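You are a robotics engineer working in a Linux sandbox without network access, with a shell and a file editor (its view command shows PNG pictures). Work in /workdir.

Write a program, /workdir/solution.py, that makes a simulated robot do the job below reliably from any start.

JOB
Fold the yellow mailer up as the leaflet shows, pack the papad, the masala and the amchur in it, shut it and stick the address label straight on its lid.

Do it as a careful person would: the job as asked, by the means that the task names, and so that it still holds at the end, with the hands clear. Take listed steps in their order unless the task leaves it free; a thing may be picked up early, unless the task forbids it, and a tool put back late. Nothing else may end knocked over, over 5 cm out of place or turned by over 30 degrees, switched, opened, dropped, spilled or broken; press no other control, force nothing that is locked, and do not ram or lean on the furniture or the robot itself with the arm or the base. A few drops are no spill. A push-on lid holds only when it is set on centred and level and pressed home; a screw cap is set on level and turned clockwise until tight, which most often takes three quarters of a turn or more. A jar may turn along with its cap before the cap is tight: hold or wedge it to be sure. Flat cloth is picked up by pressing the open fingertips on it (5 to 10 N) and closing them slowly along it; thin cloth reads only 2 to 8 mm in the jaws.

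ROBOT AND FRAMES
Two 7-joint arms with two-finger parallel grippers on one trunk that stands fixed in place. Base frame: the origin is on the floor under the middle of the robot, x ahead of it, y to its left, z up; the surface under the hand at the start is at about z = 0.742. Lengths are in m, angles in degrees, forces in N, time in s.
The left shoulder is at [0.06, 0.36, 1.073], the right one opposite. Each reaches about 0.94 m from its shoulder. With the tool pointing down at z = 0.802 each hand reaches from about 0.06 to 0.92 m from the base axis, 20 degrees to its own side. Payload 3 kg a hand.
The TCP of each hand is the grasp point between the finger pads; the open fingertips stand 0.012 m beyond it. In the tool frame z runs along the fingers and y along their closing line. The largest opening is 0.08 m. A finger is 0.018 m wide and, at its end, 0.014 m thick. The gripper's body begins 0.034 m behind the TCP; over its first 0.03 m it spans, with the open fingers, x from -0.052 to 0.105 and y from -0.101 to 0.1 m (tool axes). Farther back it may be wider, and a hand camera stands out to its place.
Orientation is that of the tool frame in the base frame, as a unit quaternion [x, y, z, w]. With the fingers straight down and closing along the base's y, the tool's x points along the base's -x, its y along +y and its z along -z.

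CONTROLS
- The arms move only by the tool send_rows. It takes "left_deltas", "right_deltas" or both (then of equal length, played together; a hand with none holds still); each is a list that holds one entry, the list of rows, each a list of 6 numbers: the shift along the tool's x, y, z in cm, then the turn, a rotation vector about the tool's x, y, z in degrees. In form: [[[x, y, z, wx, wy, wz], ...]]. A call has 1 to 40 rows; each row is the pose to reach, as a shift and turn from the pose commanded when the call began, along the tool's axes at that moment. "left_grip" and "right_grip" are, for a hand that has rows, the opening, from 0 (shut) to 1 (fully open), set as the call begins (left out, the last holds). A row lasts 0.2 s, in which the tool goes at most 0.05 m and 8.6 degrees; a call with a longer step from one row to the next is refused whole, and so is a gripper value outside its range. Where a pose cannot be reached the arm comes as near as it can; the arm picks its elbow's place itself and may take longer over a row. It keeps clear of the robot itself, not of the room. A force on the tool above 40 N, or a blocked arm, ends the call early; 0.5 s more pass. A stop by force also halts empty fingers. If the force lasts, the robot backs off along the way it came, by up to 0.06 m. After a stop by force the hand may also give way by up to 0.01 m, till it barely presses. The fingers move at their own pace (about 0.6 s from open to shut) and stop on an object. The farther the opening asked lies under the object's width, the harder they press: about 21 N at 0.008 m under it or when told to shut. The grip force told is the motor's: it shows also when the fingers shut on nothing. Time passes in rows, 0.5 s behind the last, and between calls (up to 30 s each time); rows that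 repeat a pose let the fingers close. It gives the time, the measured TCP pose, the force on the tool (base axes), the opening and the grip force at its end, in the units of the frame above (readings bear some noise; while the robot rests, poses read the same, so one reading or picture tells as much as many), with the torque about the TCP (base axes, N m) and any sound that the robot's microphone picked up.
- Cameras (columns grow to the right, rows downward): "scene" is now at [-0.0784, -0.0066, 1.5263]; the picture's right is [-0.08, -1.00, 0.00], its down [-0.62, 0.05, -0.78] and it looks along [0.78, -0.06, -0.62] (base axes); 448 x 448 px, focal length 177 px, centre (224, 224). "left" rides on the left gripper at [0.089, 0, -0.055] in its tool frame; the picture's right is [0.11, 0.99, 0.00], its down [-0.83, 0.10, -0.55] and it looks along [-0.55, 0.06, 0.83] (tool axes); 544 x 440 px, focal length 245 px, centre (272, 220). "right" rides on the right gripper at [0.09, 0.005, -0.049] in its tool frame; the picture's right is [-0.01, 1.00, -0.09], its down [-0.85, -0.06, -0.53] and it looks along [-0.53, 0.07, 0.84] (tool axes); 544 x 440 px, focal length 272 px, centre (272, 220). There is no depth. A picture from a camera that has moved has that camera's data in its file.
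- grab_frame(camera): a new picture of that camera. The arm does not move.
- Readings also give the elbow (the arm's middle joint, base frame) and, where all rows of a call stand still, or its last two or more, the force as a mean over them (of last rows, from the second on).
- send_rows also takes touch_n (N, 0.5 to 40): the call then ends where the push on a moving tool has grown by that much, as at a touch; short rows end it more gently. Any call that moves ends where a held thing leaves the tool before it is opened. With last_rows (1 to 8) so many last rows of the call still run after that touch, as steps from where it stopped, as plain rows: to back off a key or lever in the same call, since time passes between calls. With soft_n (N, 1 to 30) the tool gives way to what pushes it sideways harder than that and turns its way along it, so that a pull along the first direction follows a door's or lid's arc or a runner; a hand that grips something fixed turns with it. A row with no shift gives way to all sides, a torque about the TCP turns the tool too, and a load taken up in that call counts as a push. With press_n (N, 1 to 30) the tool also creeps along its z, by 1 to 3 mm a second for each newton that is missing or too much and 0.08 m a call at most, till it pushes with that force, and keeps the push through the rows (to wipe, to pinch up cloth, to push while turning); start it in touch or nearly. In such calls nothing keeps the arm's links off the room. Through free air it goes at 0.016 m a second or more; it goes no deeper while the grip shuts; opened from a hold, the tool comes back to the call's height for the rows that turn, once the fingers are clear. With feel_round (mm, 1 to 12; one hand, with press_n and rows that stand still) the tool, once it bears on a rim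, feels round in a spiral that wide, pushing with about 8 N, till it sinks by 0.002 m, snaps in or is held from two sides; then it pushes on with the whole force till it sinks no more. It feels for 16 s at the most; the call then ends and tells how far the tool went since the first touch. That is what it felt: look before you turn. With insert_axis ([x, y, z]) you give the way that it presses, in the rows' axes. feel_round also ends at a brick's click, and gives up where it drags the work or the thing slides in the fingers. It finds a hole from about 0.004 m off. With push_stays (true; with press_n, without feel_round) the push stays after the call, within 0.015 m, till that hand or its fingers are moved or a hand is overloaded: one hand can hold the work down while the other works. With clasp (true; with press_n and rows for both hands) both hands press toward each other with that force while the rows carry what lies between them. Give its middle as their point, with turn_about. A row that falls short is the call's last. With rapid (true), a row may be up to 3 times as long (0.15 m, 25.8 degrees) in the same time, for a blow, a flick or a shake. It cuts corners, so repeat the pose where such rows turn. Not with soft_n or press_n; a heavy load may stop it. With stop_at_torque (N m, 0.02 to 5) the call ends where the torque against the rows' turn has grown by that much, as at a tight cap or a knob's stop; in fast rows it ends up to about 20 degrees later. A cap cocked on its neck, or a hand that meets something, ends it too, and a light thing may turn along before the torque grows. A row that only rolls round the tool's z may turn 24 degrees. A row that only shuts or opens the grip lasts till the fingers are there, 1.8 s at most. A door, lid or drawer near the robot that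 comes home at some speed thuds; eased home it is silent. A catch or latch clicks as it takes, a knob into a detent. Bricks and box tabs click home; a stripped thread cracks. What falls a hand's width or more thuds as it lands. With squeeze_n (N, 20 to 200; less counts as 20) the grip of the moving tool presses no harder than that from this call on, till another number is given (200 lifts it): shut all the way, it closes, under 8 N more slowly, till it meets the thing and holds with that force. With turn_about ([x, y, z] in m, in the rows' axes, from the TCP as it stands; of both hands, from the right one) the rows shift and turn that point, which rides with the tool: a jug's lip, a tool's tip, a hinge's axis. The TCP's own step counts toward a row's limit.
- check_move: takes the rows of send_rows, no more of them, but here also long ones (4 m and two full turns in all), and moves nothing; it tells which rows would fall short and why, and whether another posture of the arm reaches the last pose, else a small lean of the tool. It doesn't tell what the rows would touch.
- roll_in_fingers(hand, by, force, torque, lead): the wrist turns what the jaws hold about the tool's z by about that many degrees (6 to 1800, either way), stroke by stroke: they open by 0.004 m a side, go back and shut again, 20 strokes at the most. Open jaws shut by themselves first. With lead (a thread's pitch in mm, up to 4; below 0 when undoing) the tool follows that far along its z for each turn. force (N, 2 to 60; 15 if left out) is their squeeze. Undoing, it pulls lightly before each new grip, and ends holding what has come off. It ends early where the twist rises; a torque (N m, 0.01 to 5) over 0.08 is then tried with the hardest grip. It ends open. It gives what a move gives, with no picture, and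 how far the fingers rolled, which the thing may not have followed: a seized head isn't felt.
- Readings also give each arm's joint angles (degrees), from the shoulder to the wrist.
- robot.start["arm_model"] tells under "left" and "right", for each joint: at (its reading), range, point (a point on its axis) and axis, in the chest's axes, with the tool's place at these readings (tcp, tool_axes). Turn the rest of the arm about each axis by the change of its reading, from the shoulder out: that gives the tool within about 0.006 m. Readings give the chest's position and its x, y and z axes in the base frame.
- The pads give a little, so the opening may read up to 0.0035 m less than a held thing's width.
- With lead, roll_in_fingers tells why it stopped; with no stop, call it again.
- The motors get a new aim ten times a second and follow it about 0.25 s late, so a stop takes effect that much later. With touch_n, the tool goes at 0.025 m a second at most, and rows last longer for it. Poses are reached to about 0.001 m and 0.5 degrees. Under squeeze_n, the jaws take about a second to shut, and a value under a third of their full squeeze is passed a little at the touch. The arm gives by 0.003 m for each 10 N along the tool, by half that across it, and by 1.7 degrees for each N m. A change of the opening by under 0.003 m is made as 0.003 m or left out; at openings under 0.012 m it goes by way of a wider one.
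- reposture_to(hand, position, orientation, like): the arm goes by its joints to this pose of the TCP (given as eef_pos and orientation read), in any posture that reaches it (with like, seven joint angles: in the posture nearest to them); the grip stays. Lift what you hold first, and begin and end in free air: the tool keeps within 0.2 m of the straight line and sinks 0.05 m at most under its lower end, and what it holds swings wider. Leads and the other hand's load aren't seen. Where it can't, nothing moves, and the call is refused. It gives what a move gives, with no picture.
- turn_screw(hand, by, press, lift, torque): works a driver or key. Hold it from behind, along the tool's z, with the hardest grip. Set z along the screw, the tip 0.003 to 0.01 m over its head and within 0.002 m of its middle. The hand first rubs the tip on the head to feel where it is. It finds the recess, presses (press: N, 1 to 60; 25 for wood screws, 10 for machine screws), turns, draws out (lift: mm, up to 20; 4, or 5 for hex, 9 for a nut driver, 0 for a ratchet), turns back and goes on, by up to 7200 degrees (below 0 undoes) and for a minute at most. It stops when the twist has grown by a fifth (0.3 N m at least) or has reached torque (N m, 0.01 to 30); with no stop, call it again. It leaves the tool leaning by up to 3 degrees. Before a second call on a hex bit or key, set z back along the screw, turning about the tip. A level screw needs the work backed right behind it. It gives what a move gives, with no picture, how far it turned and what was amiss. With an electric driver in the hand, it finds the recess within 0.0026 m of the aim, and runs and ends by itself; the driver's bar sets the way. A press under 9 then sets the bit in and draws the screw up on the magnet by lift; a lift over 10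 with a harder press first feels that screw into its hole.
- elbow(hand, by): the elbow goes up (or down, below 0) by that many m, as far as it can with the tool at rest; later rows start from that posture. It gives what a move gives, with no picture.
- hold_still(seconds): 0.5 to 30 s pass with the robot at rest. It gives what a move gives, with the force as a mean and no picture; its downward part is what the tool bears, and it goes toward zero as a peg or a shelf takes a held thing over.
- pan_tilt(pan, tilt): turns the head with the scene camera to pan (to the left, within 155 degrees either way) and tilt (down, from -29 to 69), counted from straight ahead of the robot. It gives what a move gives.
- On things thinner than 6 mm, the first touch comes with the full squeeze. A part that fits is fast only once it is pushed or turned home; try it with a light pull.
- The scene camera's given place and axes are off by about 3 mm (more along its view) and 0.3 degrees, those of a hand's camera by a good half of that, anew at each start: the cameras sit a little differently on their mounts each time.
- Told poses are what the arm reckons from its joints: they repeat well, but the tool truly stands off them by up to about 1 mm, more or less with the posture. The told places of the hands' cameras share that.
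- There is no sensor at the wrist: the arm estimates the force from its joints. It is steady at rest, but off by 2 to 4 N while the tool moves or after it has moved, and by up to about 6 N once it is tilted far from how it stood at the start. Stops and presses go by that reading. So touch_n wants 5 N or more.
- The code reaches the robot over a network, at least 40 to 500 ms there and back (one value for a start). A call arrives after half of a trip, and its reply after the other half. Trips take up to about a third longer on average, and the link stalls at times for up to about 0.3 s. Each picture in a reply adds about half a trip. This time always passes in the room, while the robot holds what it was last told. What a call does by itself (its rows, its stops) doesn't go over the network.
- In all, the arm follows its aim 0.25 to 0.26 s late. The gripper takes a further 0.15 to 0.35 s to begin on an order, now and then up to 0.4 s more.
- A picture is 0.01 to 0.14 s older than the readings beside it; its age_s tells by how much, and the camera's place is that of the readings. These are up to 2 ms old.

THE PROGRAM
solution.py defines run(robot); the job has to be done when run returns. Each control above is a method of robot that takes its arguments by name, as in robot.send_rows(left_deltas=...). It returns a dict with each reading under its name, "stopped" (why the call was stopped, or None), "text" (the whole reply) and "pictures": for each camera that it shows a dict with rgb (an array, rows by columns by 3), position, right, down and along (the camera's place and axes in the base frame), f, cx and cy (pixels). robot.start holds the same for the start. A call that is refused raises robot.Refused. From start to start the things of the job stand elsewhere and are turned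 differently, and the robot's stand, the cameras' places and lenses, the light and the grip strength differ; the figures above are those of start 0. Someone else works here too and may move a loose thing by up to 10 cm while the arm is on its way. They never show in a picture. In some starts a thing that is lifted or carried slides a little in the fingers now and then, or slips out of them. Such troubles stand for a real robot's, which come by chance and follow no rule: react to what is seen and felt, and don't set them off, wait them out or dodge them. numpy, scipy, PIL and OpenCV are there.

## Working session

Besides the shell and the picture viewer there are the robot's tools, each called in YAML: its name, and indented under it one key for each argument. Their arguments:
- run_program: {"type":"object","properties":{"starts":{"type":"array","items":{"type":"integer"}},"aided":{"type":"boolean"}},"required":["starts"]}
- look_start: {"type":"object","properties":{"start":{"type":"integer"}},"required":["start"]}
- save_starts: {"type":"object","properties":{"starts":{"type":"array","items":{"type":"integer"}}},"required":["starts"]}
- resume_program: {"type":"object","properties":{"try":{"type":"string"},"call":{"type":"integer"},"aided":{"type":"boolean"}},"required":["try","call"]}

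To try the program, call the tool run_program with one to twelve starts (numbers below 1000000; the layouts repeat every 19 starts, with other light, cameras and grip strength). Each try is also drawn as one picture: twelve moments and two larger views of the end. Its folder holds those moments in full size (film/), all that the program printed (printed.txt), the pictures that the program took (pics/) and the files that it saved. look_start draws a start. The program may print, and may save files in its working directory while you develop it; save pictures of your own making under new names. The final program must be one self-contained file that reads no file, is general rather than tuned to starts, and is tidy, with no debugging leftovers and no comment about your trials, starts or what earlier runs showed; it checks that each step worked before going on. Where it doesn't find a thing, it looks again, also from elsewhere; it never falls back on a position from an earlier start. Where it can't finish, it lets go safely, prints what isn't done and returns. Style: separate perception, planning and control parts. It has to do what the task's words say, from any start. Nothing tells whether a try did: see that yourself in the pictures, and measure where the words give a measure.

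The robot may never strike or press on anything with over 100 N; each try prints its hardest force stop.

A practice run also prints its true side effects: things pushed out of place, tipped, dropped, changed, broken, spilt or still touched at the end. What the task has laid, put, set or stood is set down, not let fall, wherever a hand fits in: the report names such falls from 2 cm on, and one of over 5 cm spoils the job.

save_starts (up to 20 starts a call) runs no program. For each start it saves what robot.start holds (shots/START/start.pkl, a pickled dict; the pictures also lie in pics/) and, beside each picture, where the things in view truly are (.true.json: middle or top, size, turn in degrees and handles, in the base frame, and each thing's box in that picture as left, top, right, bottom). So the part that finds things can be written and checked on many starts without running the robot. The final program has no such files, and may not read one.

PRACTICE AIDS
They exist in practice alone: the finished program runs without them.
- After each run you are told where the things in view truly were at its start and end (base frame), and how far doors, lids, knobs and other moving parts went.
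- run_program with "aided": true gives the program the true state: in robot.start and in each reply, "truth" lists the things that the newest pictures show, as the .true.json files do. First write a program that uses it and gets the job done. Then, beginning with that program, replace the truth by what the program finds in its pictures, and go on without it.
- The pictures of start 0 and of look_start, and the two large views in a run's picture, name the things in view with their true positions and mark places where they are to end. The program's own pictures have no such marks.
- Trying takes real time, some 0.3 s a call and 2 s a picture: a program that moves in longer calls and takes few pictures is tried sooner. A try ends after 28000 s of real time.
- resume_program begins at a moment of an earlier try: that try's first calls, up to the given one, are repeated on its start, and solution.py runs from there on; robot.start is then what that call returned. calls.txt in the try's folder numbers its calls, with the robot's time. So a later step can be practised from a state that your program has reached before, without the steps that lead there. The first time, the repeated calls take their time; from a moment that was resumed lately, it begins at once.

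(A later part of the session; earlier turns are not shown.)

```bash
cd /workdir; ls; ls src dev tmp runs | head -150; wc -l src/*.py; cat dev/mk.sh
```

```text
__pycache__
dev
pics
runs
shots
solution.py
src
start0
tmp
dev:
base.py
calls.py
clear.py
data.py
dry.py
dry2.py
dry_stubs.py
e1.py
e2.py
e3.py
fitc.py
fitc2.py
kin.py
last.sh
lib.py
mk.sh
model.py
mont.py
opt_ear.py
opt_ear2.py
raw.py
scan.py
seq.py
seq1.py
seq2.py
spy.py
surv.py
x.py
x_job.py
x_label.py

runs:
002_start1
003_start0
004_start0
005_start0
006_start0
007_start0
008_start0
009_start0
010_start3
011_start3
012_start3
013_start3
014_start3
015_start3
016_start3
017_start3
018_start3
019_start3
020_start3
021_start3
022_start3
023_start3
024_start3
025_start0
025_start1
025_start11
025_start13
025_start2
025_start5
026_start3
027_start3
028_start3
029_start3
030_start3
031_start3
032_start3
033_start3
034_start3
035_start3
036_start3
037_start3
038_start3
039_start3
040_start3
041_start3
042_start3
043_start3
044_start3
045_start3
046_start3
047_start3
048_start3
049_start3
050_start3
051_start3
052_start3
053_start3
054_start3
055_start3
056_start3
057_start3
058_start3
059_start3
060_start3
061_start4
062_start0
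062_start1
062_start2
062_start3
062_start5
062_start6
062_start7
062_start8
062_start9
063_start10
063_start11
063_start12
063_start13
063_start14
063_start15
063_start16
063_start17
063_start18
064_start0
064_start1
064_start14
064_start3
065_start0
066_start0
066_start11
066_start13

src:
a_geometry.py
b_fit.py
c_room.py
d_1folds.py
d_2layout.py
d_3pack.py
e_arms.py
f_job.py

tmp:
a.png
b.png
bd.pkl
cal.pkl
dry
g.py
k.py
lay.py
o1
o1.txt
o2
o2.txt
opt_ear.py
opt_ear2.py
  258 src/a_geometry.py
  198 src/b_fit.py
  180 src/c_room.py
  212 src/d_1folds.py
  181 src/d_2layout.py
  112 src/d_3pack.py
  136 src/e_arms.py
  444 src/f_job.py
 1721 total
#!/bin/bash
# mk.sh TRUTH FIRST LAST FROM
cd /workdir; (cat src/[a-f]_*.py dev/spy.py; echo "TRUTH,FIRST,LAST,FROM=${1:-0},${2:-0},${3:-99},'$4'"; cat dev/x_job.py $X) > solution.py; python3 -m py_compile solution.py
```

```bash
cd /workdir; cat src/a_geometry.py
```

```text
"""Folds a roll-end mailer, packs three cartons in it, shuts it and sticks the address label on.

The file has four parts: geometry, perception, planning and control.
Lengths are in metres, angles in degrees, forces in newtons.
"""
import contextlib
import itertools
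import math
import re
from dataclasses import dataclass, field, replace

import cv2
import numpy as np
from scipy.spatial.distance import cdist
from scipy.spatial.transform import Rotation

# ======================================================================================
# Geometry
# ======================================================================================

HANDS = ('left', 'right')
CAMERAS = HANDS + ('scene',)
OTHER = {'left': 'right', 'right': 'left'}
SIGN = {'left': -1, 'right': 1}     # the side of the mailer (its u axis) on which a hand works
TIP = 0.0127                        # from the TCP to the end of the fingers
FINGER = 0.014                      # thickness of a finger
JAWS = 0.08                         # widest opening
CARD = 0.003                        # thickness of the mailer's card
RIM = 0.0066                        # width of the strip on top of a double wall
UP = np.array([0., 0., 1.])
DOWN = np.diag([-1., 1., -1.])
SQUARE = np.array([[-1, -1], [1, -1], [1, 1], [-1, 1]]) / 2


def unit(v):
    v = np.asarray(v, float)
    return v / np.maximum(np.linalg.norm(v, axis=-1, keepdims=True), 1e-12)


def cs(angle):
    return math.cos(math.radians(angle)), math.sin(math.radians(angle))


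def wrap(angle, period=360):
    return (angle + period / 2) % period - period / 2


def turn(vector):
    """The rotation matrix of a rotation vector given in degrees."""
    size = math.hypot(*vector)
    if size < 1e-9:
        return np.eye(3)
    x, y, z = (part / size for part in vector)
    cross = np.array([[0, -z, y], [z, 0, -x], [-y, x, 0]])
    c, s = cs(size)
    return np.eye(3) + s * cross + (1 - c) * cross @ cross


def rz(angle):
    return turn((0, 0, angle))


def tool_axes(pose):
    """A hand's pose is [x, y, z, yaw, lean toward x, lean toward y]; these are its tool axes."""
    return turn((-pose[5], pose[4], 0)) @ rz(pose[3]) @ DOWN


def pose_of(position, axes, near_yaw):
    up = -axes[:, 2]
    lean = unit(up[:2]) * math.degrees(math.atan2(math.hypot(*up[:2]), up[2]))
    upright = turn((lean[1], -lean[0], 0)) @ axes @ DOWN
    yaw = math.degrees(math.atan2(upright[1, 0], upright[0, 0]))
    return np.array([*position, near_yaw + wrap(yaw - near_yaw), *lean])


def tip_pose(point, yaw, lean=(0, 0), offset=(0, 0, 0)):
    """The pose that brings the middle of the fingers' end, plus an offset in tool axes, to a point."""
    pose = np.array([0, 0, 0, yaw, *lean], float)
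    pose[:3] = point - tool_axes(pose) @ (np.add(offset, (0, 0, TIP)))
    return pose


def tip_of(pose):
    return pose[:3] + tool_axes(pose)[:, 2] * TIP


def shifted(pose, by):
    return pose + np.r_[by, 0, 0, 0]


def raised(pose, by):
    return shifted(pose, by * UP)


def shoulder(hand):
    return np.array([0.06, -0.36 * SIGN[hand]])


def bearing(hand, point):
    """The direction from a shoulder to a point: the yaw at which that hand's wrist is not rolled."""
    x, y = point[:2] - shoulder(hand)
    return math.degrees(math.atan2(y, x))


def lift(flat, z):
    """Points of the plane, at a height."""
    flat = np.asarray(flat, float)
    return np.concatenate([flat, np.full(flat.shape[:-1] + (1,), z)], -1)


def hand_balls(pose, opening):
    """Balls (middle and radius) that cover a hand."""
    balls = [(0, s * (opening / 2 + y), z, r) for s in (-1, 1) for y, z, r in ((.007, .003, .015), (.017, -.022, .019))]
    balls += [(0, y, -0.066, 0.037) for y in (-0.072, -0.036, 0, 0.036, 0.072)]
    balls += [(-0.04, 0, -0.063, 0.026), (0.055, 0, -0.085, 0.016), (0.094, 0, -0.063, 0.024)]
    balls += [(0, 0, -z, 0.052) for z in (0.13, 0.18, 0.23)]
    balls = np.array(balls)
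    balls[:, :3] = balls[:, :3] @ tool_axes(pose).T + pose[:3]
    return balls


class ArmModel:
    """The kinematics of one arm."""

    def __init__(self, told, chest):
        self.zero, self.range = np.array(told['at']), np.array(told['range'])
        self.points = np.array(told['point'] + [told['tcp']]) + chest
        self.axes, self.tool = unit(told['axis']), np.array(told['tool_axes']).T

    def place(self, joints):
        """The places of the joints and the TCP, the joints' axes, and the tool's axes."""
        turned, shift, points, axes = np.eye(3), np.zeros(3), [], []
        for point, axis, angle in zip(self.points, self.axes, joints - self.zero):
            points.append(turned @ point + shift)
            axes.append(turned @ axis)
            step = turn(axis * angle)
            turned, shift = turned @ step, shift + turned @ (point - step @ point)
        return np.array(points + [turned @ self.points[-1] + shift]), np.array(axes), turned @ self.tool

    def reach(self, pose, joints, elbow=None):
        """The joint angles nearest to `joints` that give a pose, or None.

        `elbow` is how far the elbow is to stand to the left of the line from the shoulder to the wrist.
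        """
        for _ in range(40):
            points, axes, tool = self.place(joints)
            error = np.r_[pose[:3] - points[-1], Rotation.from_matrix(tool_axes(pose) @ tool.T).as_rotvec()]
            slope = np.vstack([np.cross(axes, points[-1] - points[:-1]).T, axes.T])
            if elbow is not None:
                left = unit(np.cross(UP, points[5] - points[0]))
                error = np.r_[error, elbow - (points[3] - points[0]) @ left]
                slope = np.vstack([slope, np.cross(axes, points[3] - points[:-1]) @ left * (np.arange(7) < 3)])
            if np.abs(error).max() < 1e-3:
                return joints
            step = np.degrees(slope.T @ np.linalg.solve(slope @ slope.T + 1e-4 * np.eye(len(error)), error))
            joints = np.clip(joints + step * min(1, 25 / np.abs(step).max()), *self.range.T)
        return None

    def balls(self, joints):
        """Balls that cover the arm from the shoulder to the wrist."""
        points = self.place(joints)[0]
        return lift(np.vstack([np.linspace(points[0], points[3], 5), np.linspace(points[3], points[5], 8)[1:]]), 0.08)


@dataclass
class Block:
    """An upright cuboid: the middle of its foot, its turn and its size."""
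    x: float
    y: float
    z: float
    yaw: float
    length: float
    width: float
    height: float

    @property
    def origin(self):
        return np.array([self.x, self.y, self.z])

    def to_base(self, points):
        return np.asarray(points, float) @ rz(self.yaw).T + self.origin

    def to_local(self, points):
        return (np.asarray(points, float) - self.origin) @ rz(self.yaw)

    def corners(self, z=0.):
        return self.to_base(lift(SQUARE * (self.length, self.width), z))

    def gap(self, points):
        """How far points of the plane lie outside the footprint; negative inside."""
        out = np.abs((points[..., :2] - (self.x, self.y)) @ rz(self.yaw)[:2, :2]) - (self.length / 2, self.width / 2)
        return np.linalg.norm(np.maximum(out, 0), axis=-1) + np.minimum(out.max(-1), 0)

    def slabs(self):
        """Name -> (outline half way through the thickness, vector from there to one face)."""
        return {'body': (self.corners(self.height / 2), UP * self.height / 2)}

    def get(self, name):
        return getattr(self, name)

    def but(self, **values):
        return replace(self, **values)


@dataclass
class Mailer(Block):
    """The mailer: its floor and its hinge angles. Its u axis points right, its v axis toward the lid."""
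    angles: dict = field(default_factory=dict)

    def get(self, name):
        return getattr(self, name) if hasattr(self, name) else self.angles.get(name, 0.)

    def but(self, **values):
        hinges = {name: values.pop(name) for name in list(values) if not hasattr(self, name)}
        return replace(self, angles={**self.angles, **hinges}, **values)

    def pattern(self):
        """Panel name -> (parent, point on its hinge, direction away from it, outline) on the flat blank."""
        a, b, h = self.length / 2, self.width / 2, self.height
        wing, flap, ear = h - 0.0095, 0.9 * h - 0.002, 0.9 * b + 0.001
        e, w, f = a - 0.003, a - 0.0105, a - 0.0153
        v1, v2 = b + h, 3 * b + h - 0.002
        u1, u2, u3 = a + h, a + h + RIM, a + 2 * h + RIM - 0.002

        def band(u, low, high):
            return [(-u, low), (u, low), (u, high), (-u, high)]

        corner = [(f + 0.025 * (c - 1), v2 + flap + 0.025 * (s - 1)) for c, s in map(cs, (0, 22.5, 45, 67.5, 90))]
        panels = {
            'floor': (None, (0, 0), (1, 0), band(a, -b, b)),
            'front': ('floor', (0, -b), (0, -1), band(e, 0.0004 - v1, -b)),
            'back': ('floor', (0, b), (0, 1), band(e, b, v1)),
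            'lid': ('back', (0, v1), (0, 1), band(w, v1, v2)),
            'flap': ('lid', (0, v2), (0, 1), [(-f, v2), (f, v2)] + corner + [(-u, v) for u, v in corner[::-1]])}
        ear_shape = [(e, b + 0.002), (e + ear - 0.004, b + 0.0025), (e + ear, b + 0.0065), (e + ear, b + 0.69 * h),
                     (e + 0.47 * ear, v1 - 0.004), (e, v1 - 0.003)]
        curve = [(0, 0.003), (0.2, 0.005), (0.45, 0.012), (0.7, 0.024), (0.88, 0.036), (1, 0.047)]
        wing_shape = [(w + k * wing, v1 + d) for k, d in curve] + [(w + wing, v2 - 0.0075 - wing / 3), (w, v2 - 0.0075)]
        for side, s in SIGN.items():
            def add(name, parent, hinge, shape, t=1):
                panels[f'{side}_{name}'] = parent, (s * hinge, 0), (s, 0), [(s * u, t * v) for u, v in shape][::s * t]
            add('outer', 'floor', a, [(a, -b - 0.0015), (u1, -b - 0.0015), (u1, b + 0.0015), (a, b + 0.0015)])
            add('rim', side + '_outer', u1, [(u1, CARD - b), (u2, CARD - b), (u2, b - CARD), (u1, b - CARD)])
            add('inner', side + '_rim', u2, [(u2, CARD - b), (u3, 0.006 - b), (u3, b - 0.006), (u2, b - CARD)])
            add('front_ear', 'front', e, ear_shape, -1)
            add('back_ear', 'back', e, ear_shape)
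            add('wing', 'lid', w, wing_shape)
        return panels

    def slabs(self):
        placed, out = {None: (rz(self.yaw), self.origin)}, {}
        for name, (parent, at, away, outline) in self.pattern().items():
            axes, origin = placed[parent]
            at = np.array([*at, CARD / 2])
            fold = turn((self.get(name) * away[1], -self.get(name) * away[0], 0))
            axes, origin = placed[name] = axes @ fold, origin + axes @ (at - fold @ at)
            out[name] = lift(outline, CARD / 2) @ axes.T + origin, axes[:, 2] * CARD / 2
        return out
```

```bash
cd /workdir; cat src/b_fit.py
```

```text
# ======================================================================================
# Perception
# ======================================================================================

MOUNT_SPREAD = np.array([0.002, 0.002, 0.003, 0.2, 0.2, 0.2])   # how far a camera may sit off its told place


class View:
    """A picture with its camera; `mount` corrects the camera's told place, `robot` are balls that hide things."""

    def __init__(self, camera, picture, mount=None, robot=None):
        self.camera = camera
        self.rgb = cv2.GaussianBlur(np.asarray(picture['rgb'], np.float32), (0, 0), 0.6)
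        self.focal = picture['f']
        self.centre = np.array([picture['cx'], picture['cy']]) - 0.5
        self.told = np.array(picture['position']), np.array([picture[key] for key in ('right', 'down', 'along')])
        self.mount = np.zeros(6) if mount is None else mount
        self.robot = np.zeros((0, 4)) if robot is None else robot

    @property
    def eye(self):
        return self.told[0] + self.mount[:3] @ self.told[1]

    def pixels(self, points, nudge=0):
        mount = self.mount + nudge
        seen = ((points - self.told[0]) @ self.told[1].T - mount[:3]) @ turn(mount[3:])
        return self.centre + self.focal * seen[..., :2] / np.maximum(seen[..., 2:], 1e-3)

    def shows(self, points):
        """Which points lie in the picture and not behind the robot."""
        at = self.pixels(points)
        clear = np.all((at > 3) & (at < np.array(self.rgb.shape[1::-1]) - 4), -1)
        rays, far = unit(points - self.eye), np.linalg.norm(points - self.eye, axis=-1)
        for ball in self.robot:
            middle = ball[:3] - self.eye
            if np.linalg.norm(middle) > ball[3] + 0.02:
                along = rays @ middle
                clear &= (along < 0) | (along > far) | (middle @ middle - along ** 2 > ball[3] ** 2)
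        return clear

    def sample(self, at):
        at = np.clip(at, -9, 9999).astype(np.float32)
        rows = at.reshape(-1, at.shape[-2], 2)
        if not rows.size:
            return np.zeros(at.shape[:-1] + (3,))
        colours = cv2.remap(self.rgb, rows, None, cv2.INTER_LINEAR, borderMode=cv2.BORDER_REPLICATE)
        return colours.reshape(at.shape[:-1] + (3,))

    def colours(self, points):
        return self.sample(self.pixels(points))


def plane_grid(low, high, cell):
    axes = [np.arange(a, b, cell) for a, b in zip(low, high)]
    return np.stack(np.meshgrid(*axes, indexing='ij'), -1)


def slab_corners(model):
    """The corners of all slabs: first those of one face, then those of the other."""
    slabs = model.slabs().values()
    return np.vstack([outline + side * half for side in (1, -1) for outline, half in slabs])


def first_hit(slabs, eye, points):
    """For each slab and point, where the ray from the eye meets the slab (1 is at the point)."""
    rays, hits = points - eye, []
    for outline, half in slabs:
        sides = rays @ np.cross(outline - eye, np.roll(outline, -1, 0) - eye).T
        reach = (outline[0] - eye) @ half / (rays @ half + 1e-15)
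        hits.append(np.where((np.all(sides > 0, -1) | np.all(sides < 0, -1)) & (reach > 0), reach, np.inf))
    return np.array(hits)


class Contour:
    """Points along the edges of a model that one view shows."""

    def __init__(self, model, view, spacing, only=None):
        self.view = view
        names, slabs = np.array(list(model.slabs())), list(model.slabs().values())
        sizes = [len(outline) for outline, _ in slabs]
        middle = np.vstack([outline for outline, _ in slabs])
        follower = np.concatenate([np.roll(np.arange(n), -1) + at - n for n, at in zip(sizes, np.cumsum(sizes))])
        counts = (np.linalg.norm(middle[follower] - middle, axis=1) / spacing).astype(int)
        start = np.repeat(np.arange(len(middle)), counts)
        end, slab = follower[start], np.repeat(np.arange(len(slabs)), sizes)[start]
        share = np.concatenate([(np.arange(n) + 0.5) / max(n, 1) for n in counts])[:, None]
        half = np.array([half for _, half in slabs])[slab]
        along = unit(middle[end] - middle[start])
        points = middle[start] + share * (middle[end] - middle[start])
        to_eye = unit(view.eye - points)
        facing = np.sum(unit(half) * to_eye, 1)
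        side = np.sign(facing)
        points = points + side[:, None] * half
        beyond = points + 0.004 * unit(np.cross(along, to_eye)) * side[:, None]
        hits = first_hit(slabs, view.eye, beyond)
        hits[slab, np.arange(len(slab))] = np.inf
        keep = view.shows(points) & np.isinf(hits.min(0)) & (np.abs(facing) > 0.12)
        if only is not None:
            keep &= np.isin(names[slab], only)
        other_face = len(middle) * (side < 0)
        self.start, self.end = (start + other_face)[keep], (end + other_face)[keep]
        self.share, self.facing, self.names = share[keep], side[keep, None], names[slab][keep]

    def pixels(self, corners, nudge=0, further=0):
        return self.view.pixels(corners[self.start] + (self.share + further) * (corners[self.end] - corners[self.start]),
                                nudge)

    def match(self, corners, tone, reach):
        """Looks across each edge point for a drop in tone. Returns pixels, normals, offsets and weights."""
        at = self.pixels(corners)
        along = unit(self.pixels(corners, further=0.01) - at)
        normal = np.c_[-along[:, 1], along[:, 0]] * self.facing
        steps = np.arange(-2.5 * reach - 2, 2.5 * reach + 2.01, 0.5)
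        line = at[:, None] + steps[:, None] * normal[:, None]
        colours = np.mean([self.view.sample(line + k * along[:, None]) for k in (-1.2, 0, 1.2)], 0)
        drop, steps = np.maximum(tone(self.view, colours), 0), steps[2:-2]
        peak = np.zeros_like(drop, bool)
        peak[:, 1:-1] = (drop[:, 1:-1] > drop[:, :-2]) & (drop[:, 1:-1] >= drop[:, 2:])
        before, after = np.roll(drop, 1, 1), np.roll(drop, -1, 1)
        place = steps + 0.25 * peak * (after - before) / (2 * drop - before - after + 1e-9)
        votes = peak * drop ** 3 / (1 + drop ** 3) * np.sqrt(drop / (drop.max(1, keepdims=True) + 1e-9))
        votes = votes * np.exp(-0.5 * (place / reach) ** 2)
        return at, normal, (votes * place).sum(1) / (votes.sum(1) + 1e-9), votes.max(1)


def fit_edges(model, spreads, views, tone, reaches=(8, 5, 3, 2, 1.3, 1, 1), spacing=0.005, only=None, mounts=()):
    """Moves the values named in `spreads` till the model's edges lie on those in the views.

    The mounts of the cameras named in `mounts` are corrected too, in place.
    Returns the model and, for each slab, how well each of its visible edge points was found (0 to 1).
    """
    names, spread = list(spreads), np.array(list(spreads.values()))
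    moved = np.zeros(len(names) + 6 * len(mounts))
    for reach in reaches:
        corners = slab_corners(model)
        varied = [slab_corners(model.but(**{name: model.get(name) + 0.01 * spreads[name]})) for name in names]
        normal_matrix, pull, found = np.eye(len(moved)), -moved, {}
        for view in views:
            contour = Contour(model, view, spacing, only)
            if not len(contour.start):
                continue
            at, normal, offset, weight = contour.match(corners, tone, reach)
            changed = [contour.pixels(other) for other in varied]
            for camera in mounts:
                changed += [contour.pixels(corners, nudge * (camera == view.camera))
                            for nudge in np.diag(0.01 * MOUNT_SPREAD)]
            slope = np.sum((np.array(changed) - at) * normal, -1) / 0.01
            normal_matrix += slope * weight @ slope.T / (reach + 1) ** 2
            pull += slope * weight @ offset / (reach + 1) ** 2
            for name in set(contour.names):
                found.setdefault(name, []).extend(weight[contour.names == name])
        step = np.linalg.solve(normal_matrix, pull)
        moved += step
        model = model.but(**{name: model.get(name) + by for name, by in zip(names, step[:len(names)] * spread)})
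        for camera, by in zip(mounts, step[len(names):].reshape(-1, 6)):
            next(view for view in views if view.camera == camera).mount[:] += by * MOUNT_SPREAD
    return model, found


def quality(found, least=40):
    weights = sum(found.values(), [])
    return sum(weights) / max(len(weights), least)


def falls(values):
    return values[:, :-4] - values[:, 4:]


def card_tone(rgb):
    return np.maximum(np.minimum(rgb[..., 0], rgb[..., 1]) - 0.65 * rgb[..., 2], 0) + 15


def blank_edge(view, colours):
    tone = card_tone(colours) + 0.3 * colours[..., 1]
    return falls(tone) / (0.1 * tone.mean(1, keepdims=True))


def find_blank(view, guess, spreads):
    """Searches a view for the flat blank at any place and turn. Returns it and the quality of the match."""
    cell, half = 0.005, 64
    grid = plane_grid((0.0, -0.95), (1.3, 0.75), cell)
    points = lift(grid, guess.z + CARD)
    slope = np.stack(np.gradient(cv2.GaussianBlur(np.log(card_tone(view.colours(points))), (0, 0), 1)), -1)
    slope *= (view.shows(points) / (np.linalg.norm(slope, axis=-1) + 0.08))[..., None]
    slope = cv2.GaussianBlur(slope.astype(np.float32), (0, 0), 2)
    tries = []
    for yaw in range(0, 360, 6):
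        shape = np.zeros((2 * half + 1,) * 2, np.float32)
        for outline, _ in guess.but(x=0, y=0, yaw=yaw).slabs().values():
            cv2.fillConvexPoly(shape, np.round(outline[:, 1::-1] / cell + half).astype(np.int32), 1)
        score = cv2.matchTemplate(slope, np.stack(np.gradient(shape), -1), cv2.TM_CCORR)
        row, column = np.unravel_index(score.argmax(), score.shape)
        tries.append((score.max(), *grid[row + half, column + half], wrap(yaw)))
    fits = [fit_edges(guess.but(x=x, y=y, yaw=yaw), spreads, [view], blank_edge)
            for _, x, y, yaw in sorted(tries)[-4:]]
    return max(((model, quality(found, 200)) for model, found in fits), key=lambda fit: fit[1])
```

```bash
cd /workdir; cat src/c_room.py src/d_1folds.py
```

```text
CARTONS = {'papad': (27, 0.085), 'masala': (120, 0.075), 'amchur': (7, 0.059)}      # hue, usual length
CARTON_WIDTH, CARTON_HEIGHT = 0.04, 0.0195
LABEL_SIZE = (0.05, 0.075, 0.0004)
FEEDER_SIZE = (0.12, 0.118, 0.075)
LEAFLET_SIZE = (0.42, 0.16, 0.24)


@dataclass
class Room:
    """What stays where it is. The v axis of each points away from the robot."""
    table: Block
    leaflet: Block
    feeder: Block


def mosaic(views, points, feature):
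    """The mean of a feature over the views that show each point, and whether any does."""
    shown = [view.shows(points) for view in views]
    total = sum(feature(view.colours(points)) * seen for view, seen in zip(views, shown))
    count = np.sum(shown, 0)
    return (total / np.maximum(count, 1)).astype(np.float32), (count > 0).astype(np.float32)


def patch_mean(values, seen, cell, yaw, middle, size):
    """For every cell, the mean over a rectangle set off from it; and the share of that rectangle in view."""
    half = int((math.hypot(*middle) + math.hypot(*size) / 2) / cell) + 1
    near = plane_grid((-half, -half), (half + 1, half + 1), 1) * cell
    inside = np.clip(0.5 - Block(*rz(yaw)[:2, :2] @ middle, 0, yaw, *size, 0).gap(near) / cell, 0, 1)
    kernel = (inside / inside.sum()).astype(np.float32)
    share = cv2.filter2D(seen, -1, kernel, borderType=cv2.BORDER_CONSTANT)
    return cv2.filter2D(values * seen, -1, kernel, borderType=cv2.BORDER_CONSTANT) / np.maximum(share, 1e-3), share


def best_place(grid, yaws, score):
    """The greatest score(yaw) over a grid: (score, x, y, yaw)."""
    scores = ((score(yaw), yaw) for yaw in yaws)
    return max((values.max(), *grid.reshape(-1, 2)[values.argmax()], yaw) for values, yaw in scores)


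def whiteness(rgb):
    return rgb.min(-1)


def warmth(rgb):
    return (rgb[..., 0] - rgb[..., 2]) / (rgb[..., 0] + 30)


def find_table(views, blank):
    """The wooden top: its front edge and its two ends."""
    def step(frame, points, inward):
        rise, count = 0, 0
        for view in views:
            inner, outer = (frame.to_base(lift(points + side * 0.008 * np.array(inward), 0)) for side in (1, -1))
            seen = view.shows(inner) & view.shows(outer)
            rise += (np.clip(warmth(view.colours(inner)) - warmth(view.colours(outer)), -0.12, 0.12) * seen).sum(1)
            count += seen.sum(1)
        return np.convolve(rise / np.maximum(count, points.shape[1]), np.ones(5), 'same')

    fronts, ends = plane_grid((-0.34, -0.45), (0, 0.45), 0.003)[:, ::6, ::-1], []
    scores = [(step(blank.but(yaw=yaw), fronts, (0, 1)), yaw) for yaw in np.arange(-120, -60, 0.75)]
    score, yaw = max(scores, key=lambda pair: pair[0].max())
    front, frame = fronts[score.argmax(), 0, 1], blank.but(yaw=yaw)
    for side in (-1, 1):
        points = plane_grid((0.28, front + 0.02), (0.75, front + 0.35), 0.003)[:, ::4] * (side, 1)
        ends.append(points[step(frame, points, (-side, 0)).argmax(), 0, 0])
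    return Block(*frame.to_base((np.mean(ends), front + 0.3, 0)), yaw, ends[1] - ends[0], 0.6, 0)


def find_leaflet(views, table):
    """The leaflet and its stand, by the line where its white foot meets the table."""
    cell, (length, depth, _) = 0.005, LEAFLET_SIZE
    grid = plane_grid((-0.5, -0.05), (0.5, 0.28), cell)
    white, seen = mosaic(views, table.to_base(lift(grid, 0)), lambda rgb: np.log(whiteness(rgb) + 30))

    def score(yaw):
        paper, wood = (patch_mean(white, seen, cell, yaw, (0, v), (length, 0.016)) for v in (0.01, -0.01))
        return (paper[0] - wood[0]) * np.minimum(paper[1], wood[1])

    _, u, v, yaw = best_place(grid, range(-24, 25, 2), score)
    return Block(*table.to_base((u, v, 0) + rz(yaw) @ (0, depth / 2, 0)), table.yaw + yaw, *LEAFLET_SIZE)


def label_edge(view, colours):
    return falls(whiteness(colours)) / 15


def find_label(views, table):
    """The white label on its dark feeder. Returns it and the quality of the match."""
    cell, z = 0.004, table.z + FEEDER_SIZE[2]
    grid = plane_grid((-0.6, -0.4), (0.6, 0.35), cell)
    points = table.to_base(lift(grid, FEEDER_SIZE[2]))
    white, seen = mosaic(views, points, lambda rgb: np.log(whiteness(rgb) + 30))
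    dark, _ = mosaic(views, points, lambda rgb: np.log(np.maximum(2 * rgb[..., 0] - rgb[..., 2], 0) + 30))

    def score(yaw):
        paper, share = patch_mean(white, seen, cell, yaw, (0, 0), LABEL_SIZE[:2])
        around = [patch_mean(dark, seen, cell, yaw, *part) for part in (
            ((0, 0.068), (0.11, 0.055)), ((-0.042, 0.02), (0.028, 0.05)), ((0.042, 0.02), (0.028, 0.05)))]
        return (paper - np.max([mean for mean, _ in around], 0)) * share * np.min([part for _, part in around], 0)

    _, u, v, yaw = best_place(grid, range(0, 360, 8), score)
    label = Block(*table.to_base((u, v, 0))[:2], z, wrap(table.yaw + yaw), *LABEL_SIZE)
    label, found = fit_edges(label, dict(x=0.01, y=0.01, yaw=8), views, label_edge, (4, 3, 2, 1.3, 1), 0.003)
    return label, quality(found)


def feeder_under(label):
    return Block(*label.to_base((0, 0.045, -FEEDER_SIZE[2])), label.yaw, *FEEDER_SIZE)


def hue_of(rgb):
    """Hue and saturation."""
    hsv = cv2.cvtColor(np.float32(rgb).reshape(1, -1, 3), cv2.COLOR_RGB2HSV).reshape(np.shape(rgb))
    return hsv[..., 0], hsv[..., 1]


def carton_colour(view, carton):
    spots = [(u * carton.length, v * carton.width, carton.height) for u in (-.33, -.28, .28, .33) for v in (-.36, .36)]
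    return np.median(view.colours(carton.to_base(spots)), 0)


def fit_carton(views, carton):
    """Fits a carton's top face, which is of one colour but for its white name strip."""
    def edge(view, colours):
        paint = carton_colour(view, carton)
        white = whiteness(view.colours(carton.to_base(np.linspace((-.02, -.005, 0), (.02, .005, 0)) + UP * carton.height)))
        unlike = np.linalg.norm(colours - paint, axis=-1) / np.linalg.norm(paint)
        inside = np.maximum(np.exp(-unlike / 0.6), 1.5 * whiteness(colours) / white.max() - 0.3)
        sharp = np.linalg.norm(falls(colours), axis=-1) / (0.08 * np.linalg.norm(paint))
        before = np.pad(inside, ((0, 0), (2, 0)), 'edge')[:, :-6]
        after = np.pad(inside, ((0, 0), (0, 2)), 'edge')[:, 6:]
        return sharp * np.clip((np.minimum(before, 0.9) - after) / 0.1, 0, 1)

    spreads = dict(x=0.008, y=0.008, yaw=8, length=0.008, width=0.003)
    carton, found = fit_edges(carton, spreads, views, edge, (5, 3, 2, 1.3, 1), 0.002)
    return carton, quality(found)


def find_cartons(views, table, obstacles=(), middle=None, reach=0.16, floor=0.):
    """Cartons that lie flat, on the whole table or round a place: name -> Block."""
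    cell = 0.002
    if middle is None:
        grid = plane_grid(table.corners().min(0)[:2], table.corners().max(0)[:2], cell)
    else:
        grid = plane_grid(middle[:2] - reach, middle[:2] + reach, cell)
    points = lift(grid, table.z + floor + CARTON_HEIGHT)
    white, seen = mosaic(views, points, whiteness)
    yaws, ridges = range(0, 180, 10), []
    for yaw in yaws:
        strip, *sides = (patch_mean(white, seen, cell, yaw, (0, v), (0.07, 0.011)) for v in (0, -0.014, 0.014))
        ridges.append(np.min([(strip[0] - mean) * share for mean, share in sides], 0) * strip[1])
    ridge = np.max(ridges, 0) * (table.gap(grid) < 0)
    for obstacle in obstacles:
        ridge *= obstacle.gap(grid) > 0.015
    matches = []
    for _ in range(6):
        at = np.unravel_index(ridge.argmax(), ridge.shape)
        if ridge[at] < 20:
            break
        strength = min(ridge[at] / 50, 1)
        guess = Block(*grid[at], table.z + floor, yaws[np.argmax(np.array(ridges)[:, at[0], at[1]])], 0.06,
                      CARTON_WIDTH, CARTON_HEIGHT)
        ridge *= guess.gap(grid) > 0.018
        showing = [view for view in views if view.shows(guess.corners(CARTON_HEIGHT)).sum() > 2]
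        if not showing:
            continue
        hue, saturation = hue_of(np.mean([carton_colour(view, guess) for view in showing], 0))
        for name, (usual_hue, length) in CARTONS.items():
            miss = abs(wrap(hue - usual_hue)) / (40 if name == 'masala' else 20)
            if miss < 1 and saturation > 0.3:
                carton, fit = fit_carton(showing, guess.but(length=length))
                score = fit * strength - 0.3 * miss ** 2 - 0.2 * ((carton.length - length) / 0.015) ** 2
                matches.append((score, name, carton))
    cartons = {}
    for score, name, carton in sorted(matches, key=lambda match: -match[0]):
        if score > 0.25 and name not in cartons and all(other.gap(carton.origin) > 0 for other in cartons.values()):
            cartons[name] = carton
    return cartons


# ======================================================================================
# Planning
# ======================================================================================

BACK_OF_FINGER = JAWS / 2 + FINGER      # from the tool's axis to the back of a wide open finger
SIDE_OPENING = 0.044                    # the jaws while a side wall is rolled
SIDE_V = -0.022                         # where along a side wall the fingers work, clear of the lid


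def at(block, point, twist=0, lean=(0, 0), offset=(0, 0, 0)):
    """The hand pose for a point of a block's frame. With no twist, the hand's camera is on the block's near side."""
    return tip_pose(block.to_base(point), block.yaw + 90 + twist, rz(block.yaw)[:2, :2] @ lean, offset)


def nudged(block, pose, u=0., v=0., z=0.):
    return shifted(pose, rz(block.yaw) @ (u, v, z))


def between(corners, weights):
    """Evenly spread values from corner to corner, one for each weighted unit of change."""
    values = []
    for start, end in zip(corners, corners[1:]):
        count = math.ceil(np.abs(np.subtract(end, start))[:len(weights)] @ weights)
        values += list(np.linspace(start, end, max(count, 1) + 1)[1:])
    return values


def measuring_poses(box, hand):
    """Views of the blank from three sides and heights, which also tell how the hand's camera sits."""
    middle = box.to_base((0, 0.05, 0))
    toward = bearing(hand, middle)
    x, y = middle[:2] - 0.04 * np.array(cs(toward))
    return [np.array([x, y, box.z + z, yaw, *(10 * np.array(cs(yaw)))])
            for yaw, z in zip(toward + SIGN[hand] * np.array([-50, 15, 90]), (0.25, 0.13, 0.2))]


def aside_pose(box, hand):
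    return np.array([0.42, -0.5 * SIGN[hand], box.z + 0.26, 0, 0, 0])


def watch_pose(box, hand):
    s = SIGN[hand]
    return at(box, (s * 0.18, -0.03, 0.27), s * 55, (-s * 2, 4))


def standby_pose(box, hand):
    return at(box, (SIGN[hand] * 0.23, -0.04, 0.12), SIGN[hand] * 45)


def floor_hold(box, hand, u):
    """Holds the floor down while the other hand raises the front or the back wall."""
    return at(box, (u, 0.015, 0.0045), 0, (0, 15)) if hand == 'left' else at(box, (u, -0.012, CARD), 0, (0, 3))


def crease_hold(box, hand):
    """One finger on the floor, near the back wall, and one on the side panel."""
    return at(box, (SIGN[hand] * (box.length / 2 + 0.026), box.width / 2 - 0.047, CARD))


def panel_hold(box, hand, twist=70, lean=0):
    s = SIGN[hand]
    return at(box, (s * (box.length / 2 + box.height + 0.03), 0, CARD + lean / 1e4), s * twist, (s * lean, 0))


def wall_hold(box, hand, u, back):
    """One finger on the top edge of the front wall, the hand leaning out of the way."""
    s, v = SIGN[hand], -box.width / 2 - min(box.height * cs(box.get('front'))[0] + 0.002, 0.007)
    return at(box, (s * u, v, box.height), s * 30, (s * 16, -back), (0, s * JAWS / 2, 0))


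def pry_pose(box, hinge, out, twist, angle, radius, z=0.):
    """The back of a finger against a panel's free edge, `radius` from its hinge."""
    (c, s), out = cs(angle), np.array(out, float)
    point = (*(hinge + out * (radius * c + CARD / 2 * s)), CARD / 2 * (1 - c) + radius * s + z)
    return at(box, point, twist, -out, (0, -BACK_OF_FINGER, 0))


def front_pry(box):
    return (lambda *where: pry_pose(box, (0.035, -box.width / 2), (0, -1), 90, *where)), box.height - 0.0015


def front_pose(box, angle):
    """The back of a finger under the front wall, which stands at this angle."""
    (c, s), radius = cs(angle), box.height - 0.0015
    radius, overlap = (radius, np.clip(radius * s - 0.001, 0, 0.012)) if angle <= 90 else (radius - 0.012, 0)
    out = radius * c + CARD / 2 * s - 0.0025 * max(c, 0)
    return at(box, (0.06, -box.width / 2 - out, CARD / 2 * (1 - c) + radius * s), 90,
              (np.clip((angle - 10) / 4, 0, 15), 1), (0, -BACK_OF_FINGER, -overlap))


def back_lever(box):
    """The back wall is raised by the far edge of the left wing: that place's u, and its distance from the hinge."""
    return -box.length / 2 - 0.009, box.height + box.width - 0.0175


def back_pry(box):
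    u, radius = back_lever(box)
    return (lambda *where: pry_pose(box, (u, box.width / 2), (0, 1), -71, *where)), radius


def back_pose(box, angle):
    (c, s), (u, radius) = cs(angle), back_lever(box)
    radius, overlap = (radius, np.interp(angle, (50, 80), (0.005, 0.014))) if angle <= 90 else (radius - 0.014, 0)
    point = (u, box.width / 2 + radius * c + CARD / 2 * s - 0.002 * max(c, 0),
             max(0.001, CARD / 2 * (1 - c) + radius * s - overlap))
    lean = -np.clip(angle - 8, 0, 25), np.clip((angle - 10) * 0.6, 0, 15) - 1
    return at(box, point, -71 - min(19, angle / 4), lean, (0, -BACK_OF_FINGER, 0))


def ear_pose(box, hand, wall, angle):
    """The back of a finger against an ear of the front or back wall."""
    s, t, overlap = SIGN[hand], 1 if wall == 'back' else -1, 0.012
    out, up = cs(np.interp(angle, (-12, 15), (np.clip(box.get(wall) - 2, 74, 87), 87)))
    upward, inward, sideways = np.array([0, t * out, up]), np.array([0, -t * up, out]), np.array([s, 0., 0.])
    c, sine = cs(angle)
    along, normal = sideways * c + inward * sine, inward * c - sideways * sine
    point = (np.array([s * (box.length / 2 - 0.0033), t * box.width / 2, CARD / 2]) - normal * CARD / 2
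             + upward * (0.69 * box.height - 0.0135 - t * 0.0025) + along * (0.45 * box.width - overlap * (angle >= 90)))
    twist = s * t * np.interp(angle, (15, 55), (35, 0))
    lean = np.interp(angle, (15, 55), (30, 22)) * np.array(cs(twist - 90)) * (t > 0)
    return at(box, point, twist, lean, (-t * (0.009 - overlap * (angle < 90)), s * BACK_OF_FINGER, -0.002))


def side_pose(box, hand, hinge, outer=0, curl=0, overlap=0., bite=0., lean=-1):
    """The inner finger at the free edge of a side panel whose outer wall stands at `outer`, its inner wall at
    `curl` to that. The finger first pushes with its back, then with its end, and at last pulls with its pad."""
    s, slope, radius = SIGN[hand], outer + curl, box.height - 0.002
    c, sine = cs(slope)
    if slope <= 90 - lean:
        offset = (0, s * (SIDE_OPENING / 2 + FINGER), -overlap)
    elif slope <= 180 - lean:
        radius, offset = radius - overlap, (0, s * (SIDE_OPENING / 2 + FINGER), 0)
    else:
        radius, offset = radius - overlap - FINGER, (0, s * SIDE_OPENING / 2, 0)
    u, z = (np.array([hinge - bite, CARD / 2]) + box.height * np.array(cs(outer)) + RIM * np.array(cs(outer + curl / 2))
            + CARD / 2 * np.array([sine, -c]) + radius * np.array([c, sine]))
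    return at(box, (s * u, SIDE_V, z), 0, (s * lean, 0), offset)


def side_strokes(box, hand, hinge):
    """Raises the inner panel, then the outer wall under it, and rolls the inner panel over into the box."""
    strokes = [
        [(0, 0, 0, .003, -1), (0, 2, 0, .003, -1), (0, 6, 0, .003, -1), (0, 25, .001, .003, -1),
         (0, 40, .002, .0025, -1), (0, 56, .004, .0015, 14), (0, 78, .013, 0, 16)],
        [(45, 76, .013, 0, 14)], [(90, 76, .013, 0, 8)], [(90, 90, .011, 0, 0)], [(90, 115, .007, 0, 0)],
        [(90, 140, -.002, 0, 0)]]
    strokes = [before[-1:] + stroke for before, stroke in zip([[]] + strokes, strokes)]
    return [[side_pose(box, hand, hinge, *values) for values in between(stroke, (1 / 6, 1 / 9))] for stroke in strokes]


def lock_pose(box, hand, u, z, lean=0):
    """Astride a double wall, with the palm `z` above it; the lean swings the fingertips outward."""
    return at(box, (u, SIDE_V, box.height + z), 0, (-SIGN[hand] * lean, 0), (0, 0, -0.047))


def wing_pose(box, hand, angle, gap=0.):
    (c, sine), s, radius = cs(angle), SIGN[hand], box.height - 0.017
    point = (s * (box.length / 2 - 0.011 + radius * c + (CARD / 2 + gap) * sine),
             box.width / 2 - 0.002 - radius * sine + (CARD / 2 + gap) * c, box.height + 0.052)
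    return at(box, point, 0, (s * 35, -np.interp(angle, (30, 90), (0, 8))),
              (0.008 * np.clip((90 - angle) / 10, -1, 1), s * BACK_OF_FINGER, 0))


def flap_point(box, lid, flap, radius):
    """The v and z of a point on the outside of the tuck flap."""
    (c, s), reach = cs(lid), box.width - 0.0033
    knee = np.array([box.width / 2 - reach * s, box.height + CARD / 2 + reach * c])
    c, s = cs(lid + flap)
    return knee + radius * np.array([-s, c]) + CARD / 2 * np.array([c, s])


def flap_pose(box, lid, flap, above=0.):
    """Shut fingers on the flap's edge, then on its back."""
    length = 0.9 * box.height
    radius, across = (length, 0.002) if lid + flap <= 90 else (length - 0.016, -FINGER)
    v, z = flap_point(box, lid, flap, radius)
    return at(box, (0.025, v, z + above), 90, (0, -np.interp(lid + flap, (95, 160), (0, 15))), (0, across, 0))


def flap_way(box, *corners):
    return [flap_pose(box, *values) for values in between(corners, (0.2, 0.1))]


def knee_pose(box, lid, flap, opening, above=0.):
    """The jaws astride the crease between lid and flap, the near pad on the flap."""
    v, z = flap_point(box, lid, flap, 0.032)
    return at(box, (0, v, z + above), 90, (0, -np.interp(lid, (25, 65), (0, 25))), (0, opening / 2, 0))


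def tuck_way(box, opening):
    """Slides the flap down behind the front wall while the far finger brings the lid down."""
    return [at(box, (0, v - box.width / 2, box.height + z), 90, (0, -lean), (0, opening / 2, 0))
            for lean, v, z in ((22, 0.006, 0.004), (12, -0.001, 0.003), (4, -0.002, 0.003), (0, -0.002, 0.001))]


def working_poses(box):
    """The poses that take the hands farthest from the mailer, or nearest to the table: (hand, pose, opening)."""
    poses = [('left', floor_hold(box, 'left', 0), JAWS), ('right', panel_hold(box, 'right', 90, 10), JAWS),
             ('right', flap_pose(box, 2, 0), 0), ('left', nudged(box, back_pose(box, 2), v=0.02), JAWS)]
    poses += [('right', front_pose(box, angle), JAWS) for angle in (5, 145)]
    poses += [('left', back_pose(box, angle), JAWS) for angle in (20, 35, 150)]
    for hand, s in SIGN.items():
        poses += [(hand, pose, JAWS) for pose in (
            wall_hold(box, hand, 0.07, 18), nudged(box, wing_pose(box, hand, 0, 0.012), u=s * 0.035),
            ear_pose(box, hand, 'back', 20), ear_pose(box, hand, 'back', 140),
            *(nudged(box, ear_pose(box, hand, wall, angle), u=s * out)
              for wall in ('front', 'back') for angle, out in ((-12, 0.045), (66, 0.07))))]
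        poses += [(hand, side_pose(box, hand, box.length / 2, *values), SIDE_OPENING)
                  for values in ((0, 0, 0, -0.007), (0, 56, 0.004, 0, 14))]
    return poses
```

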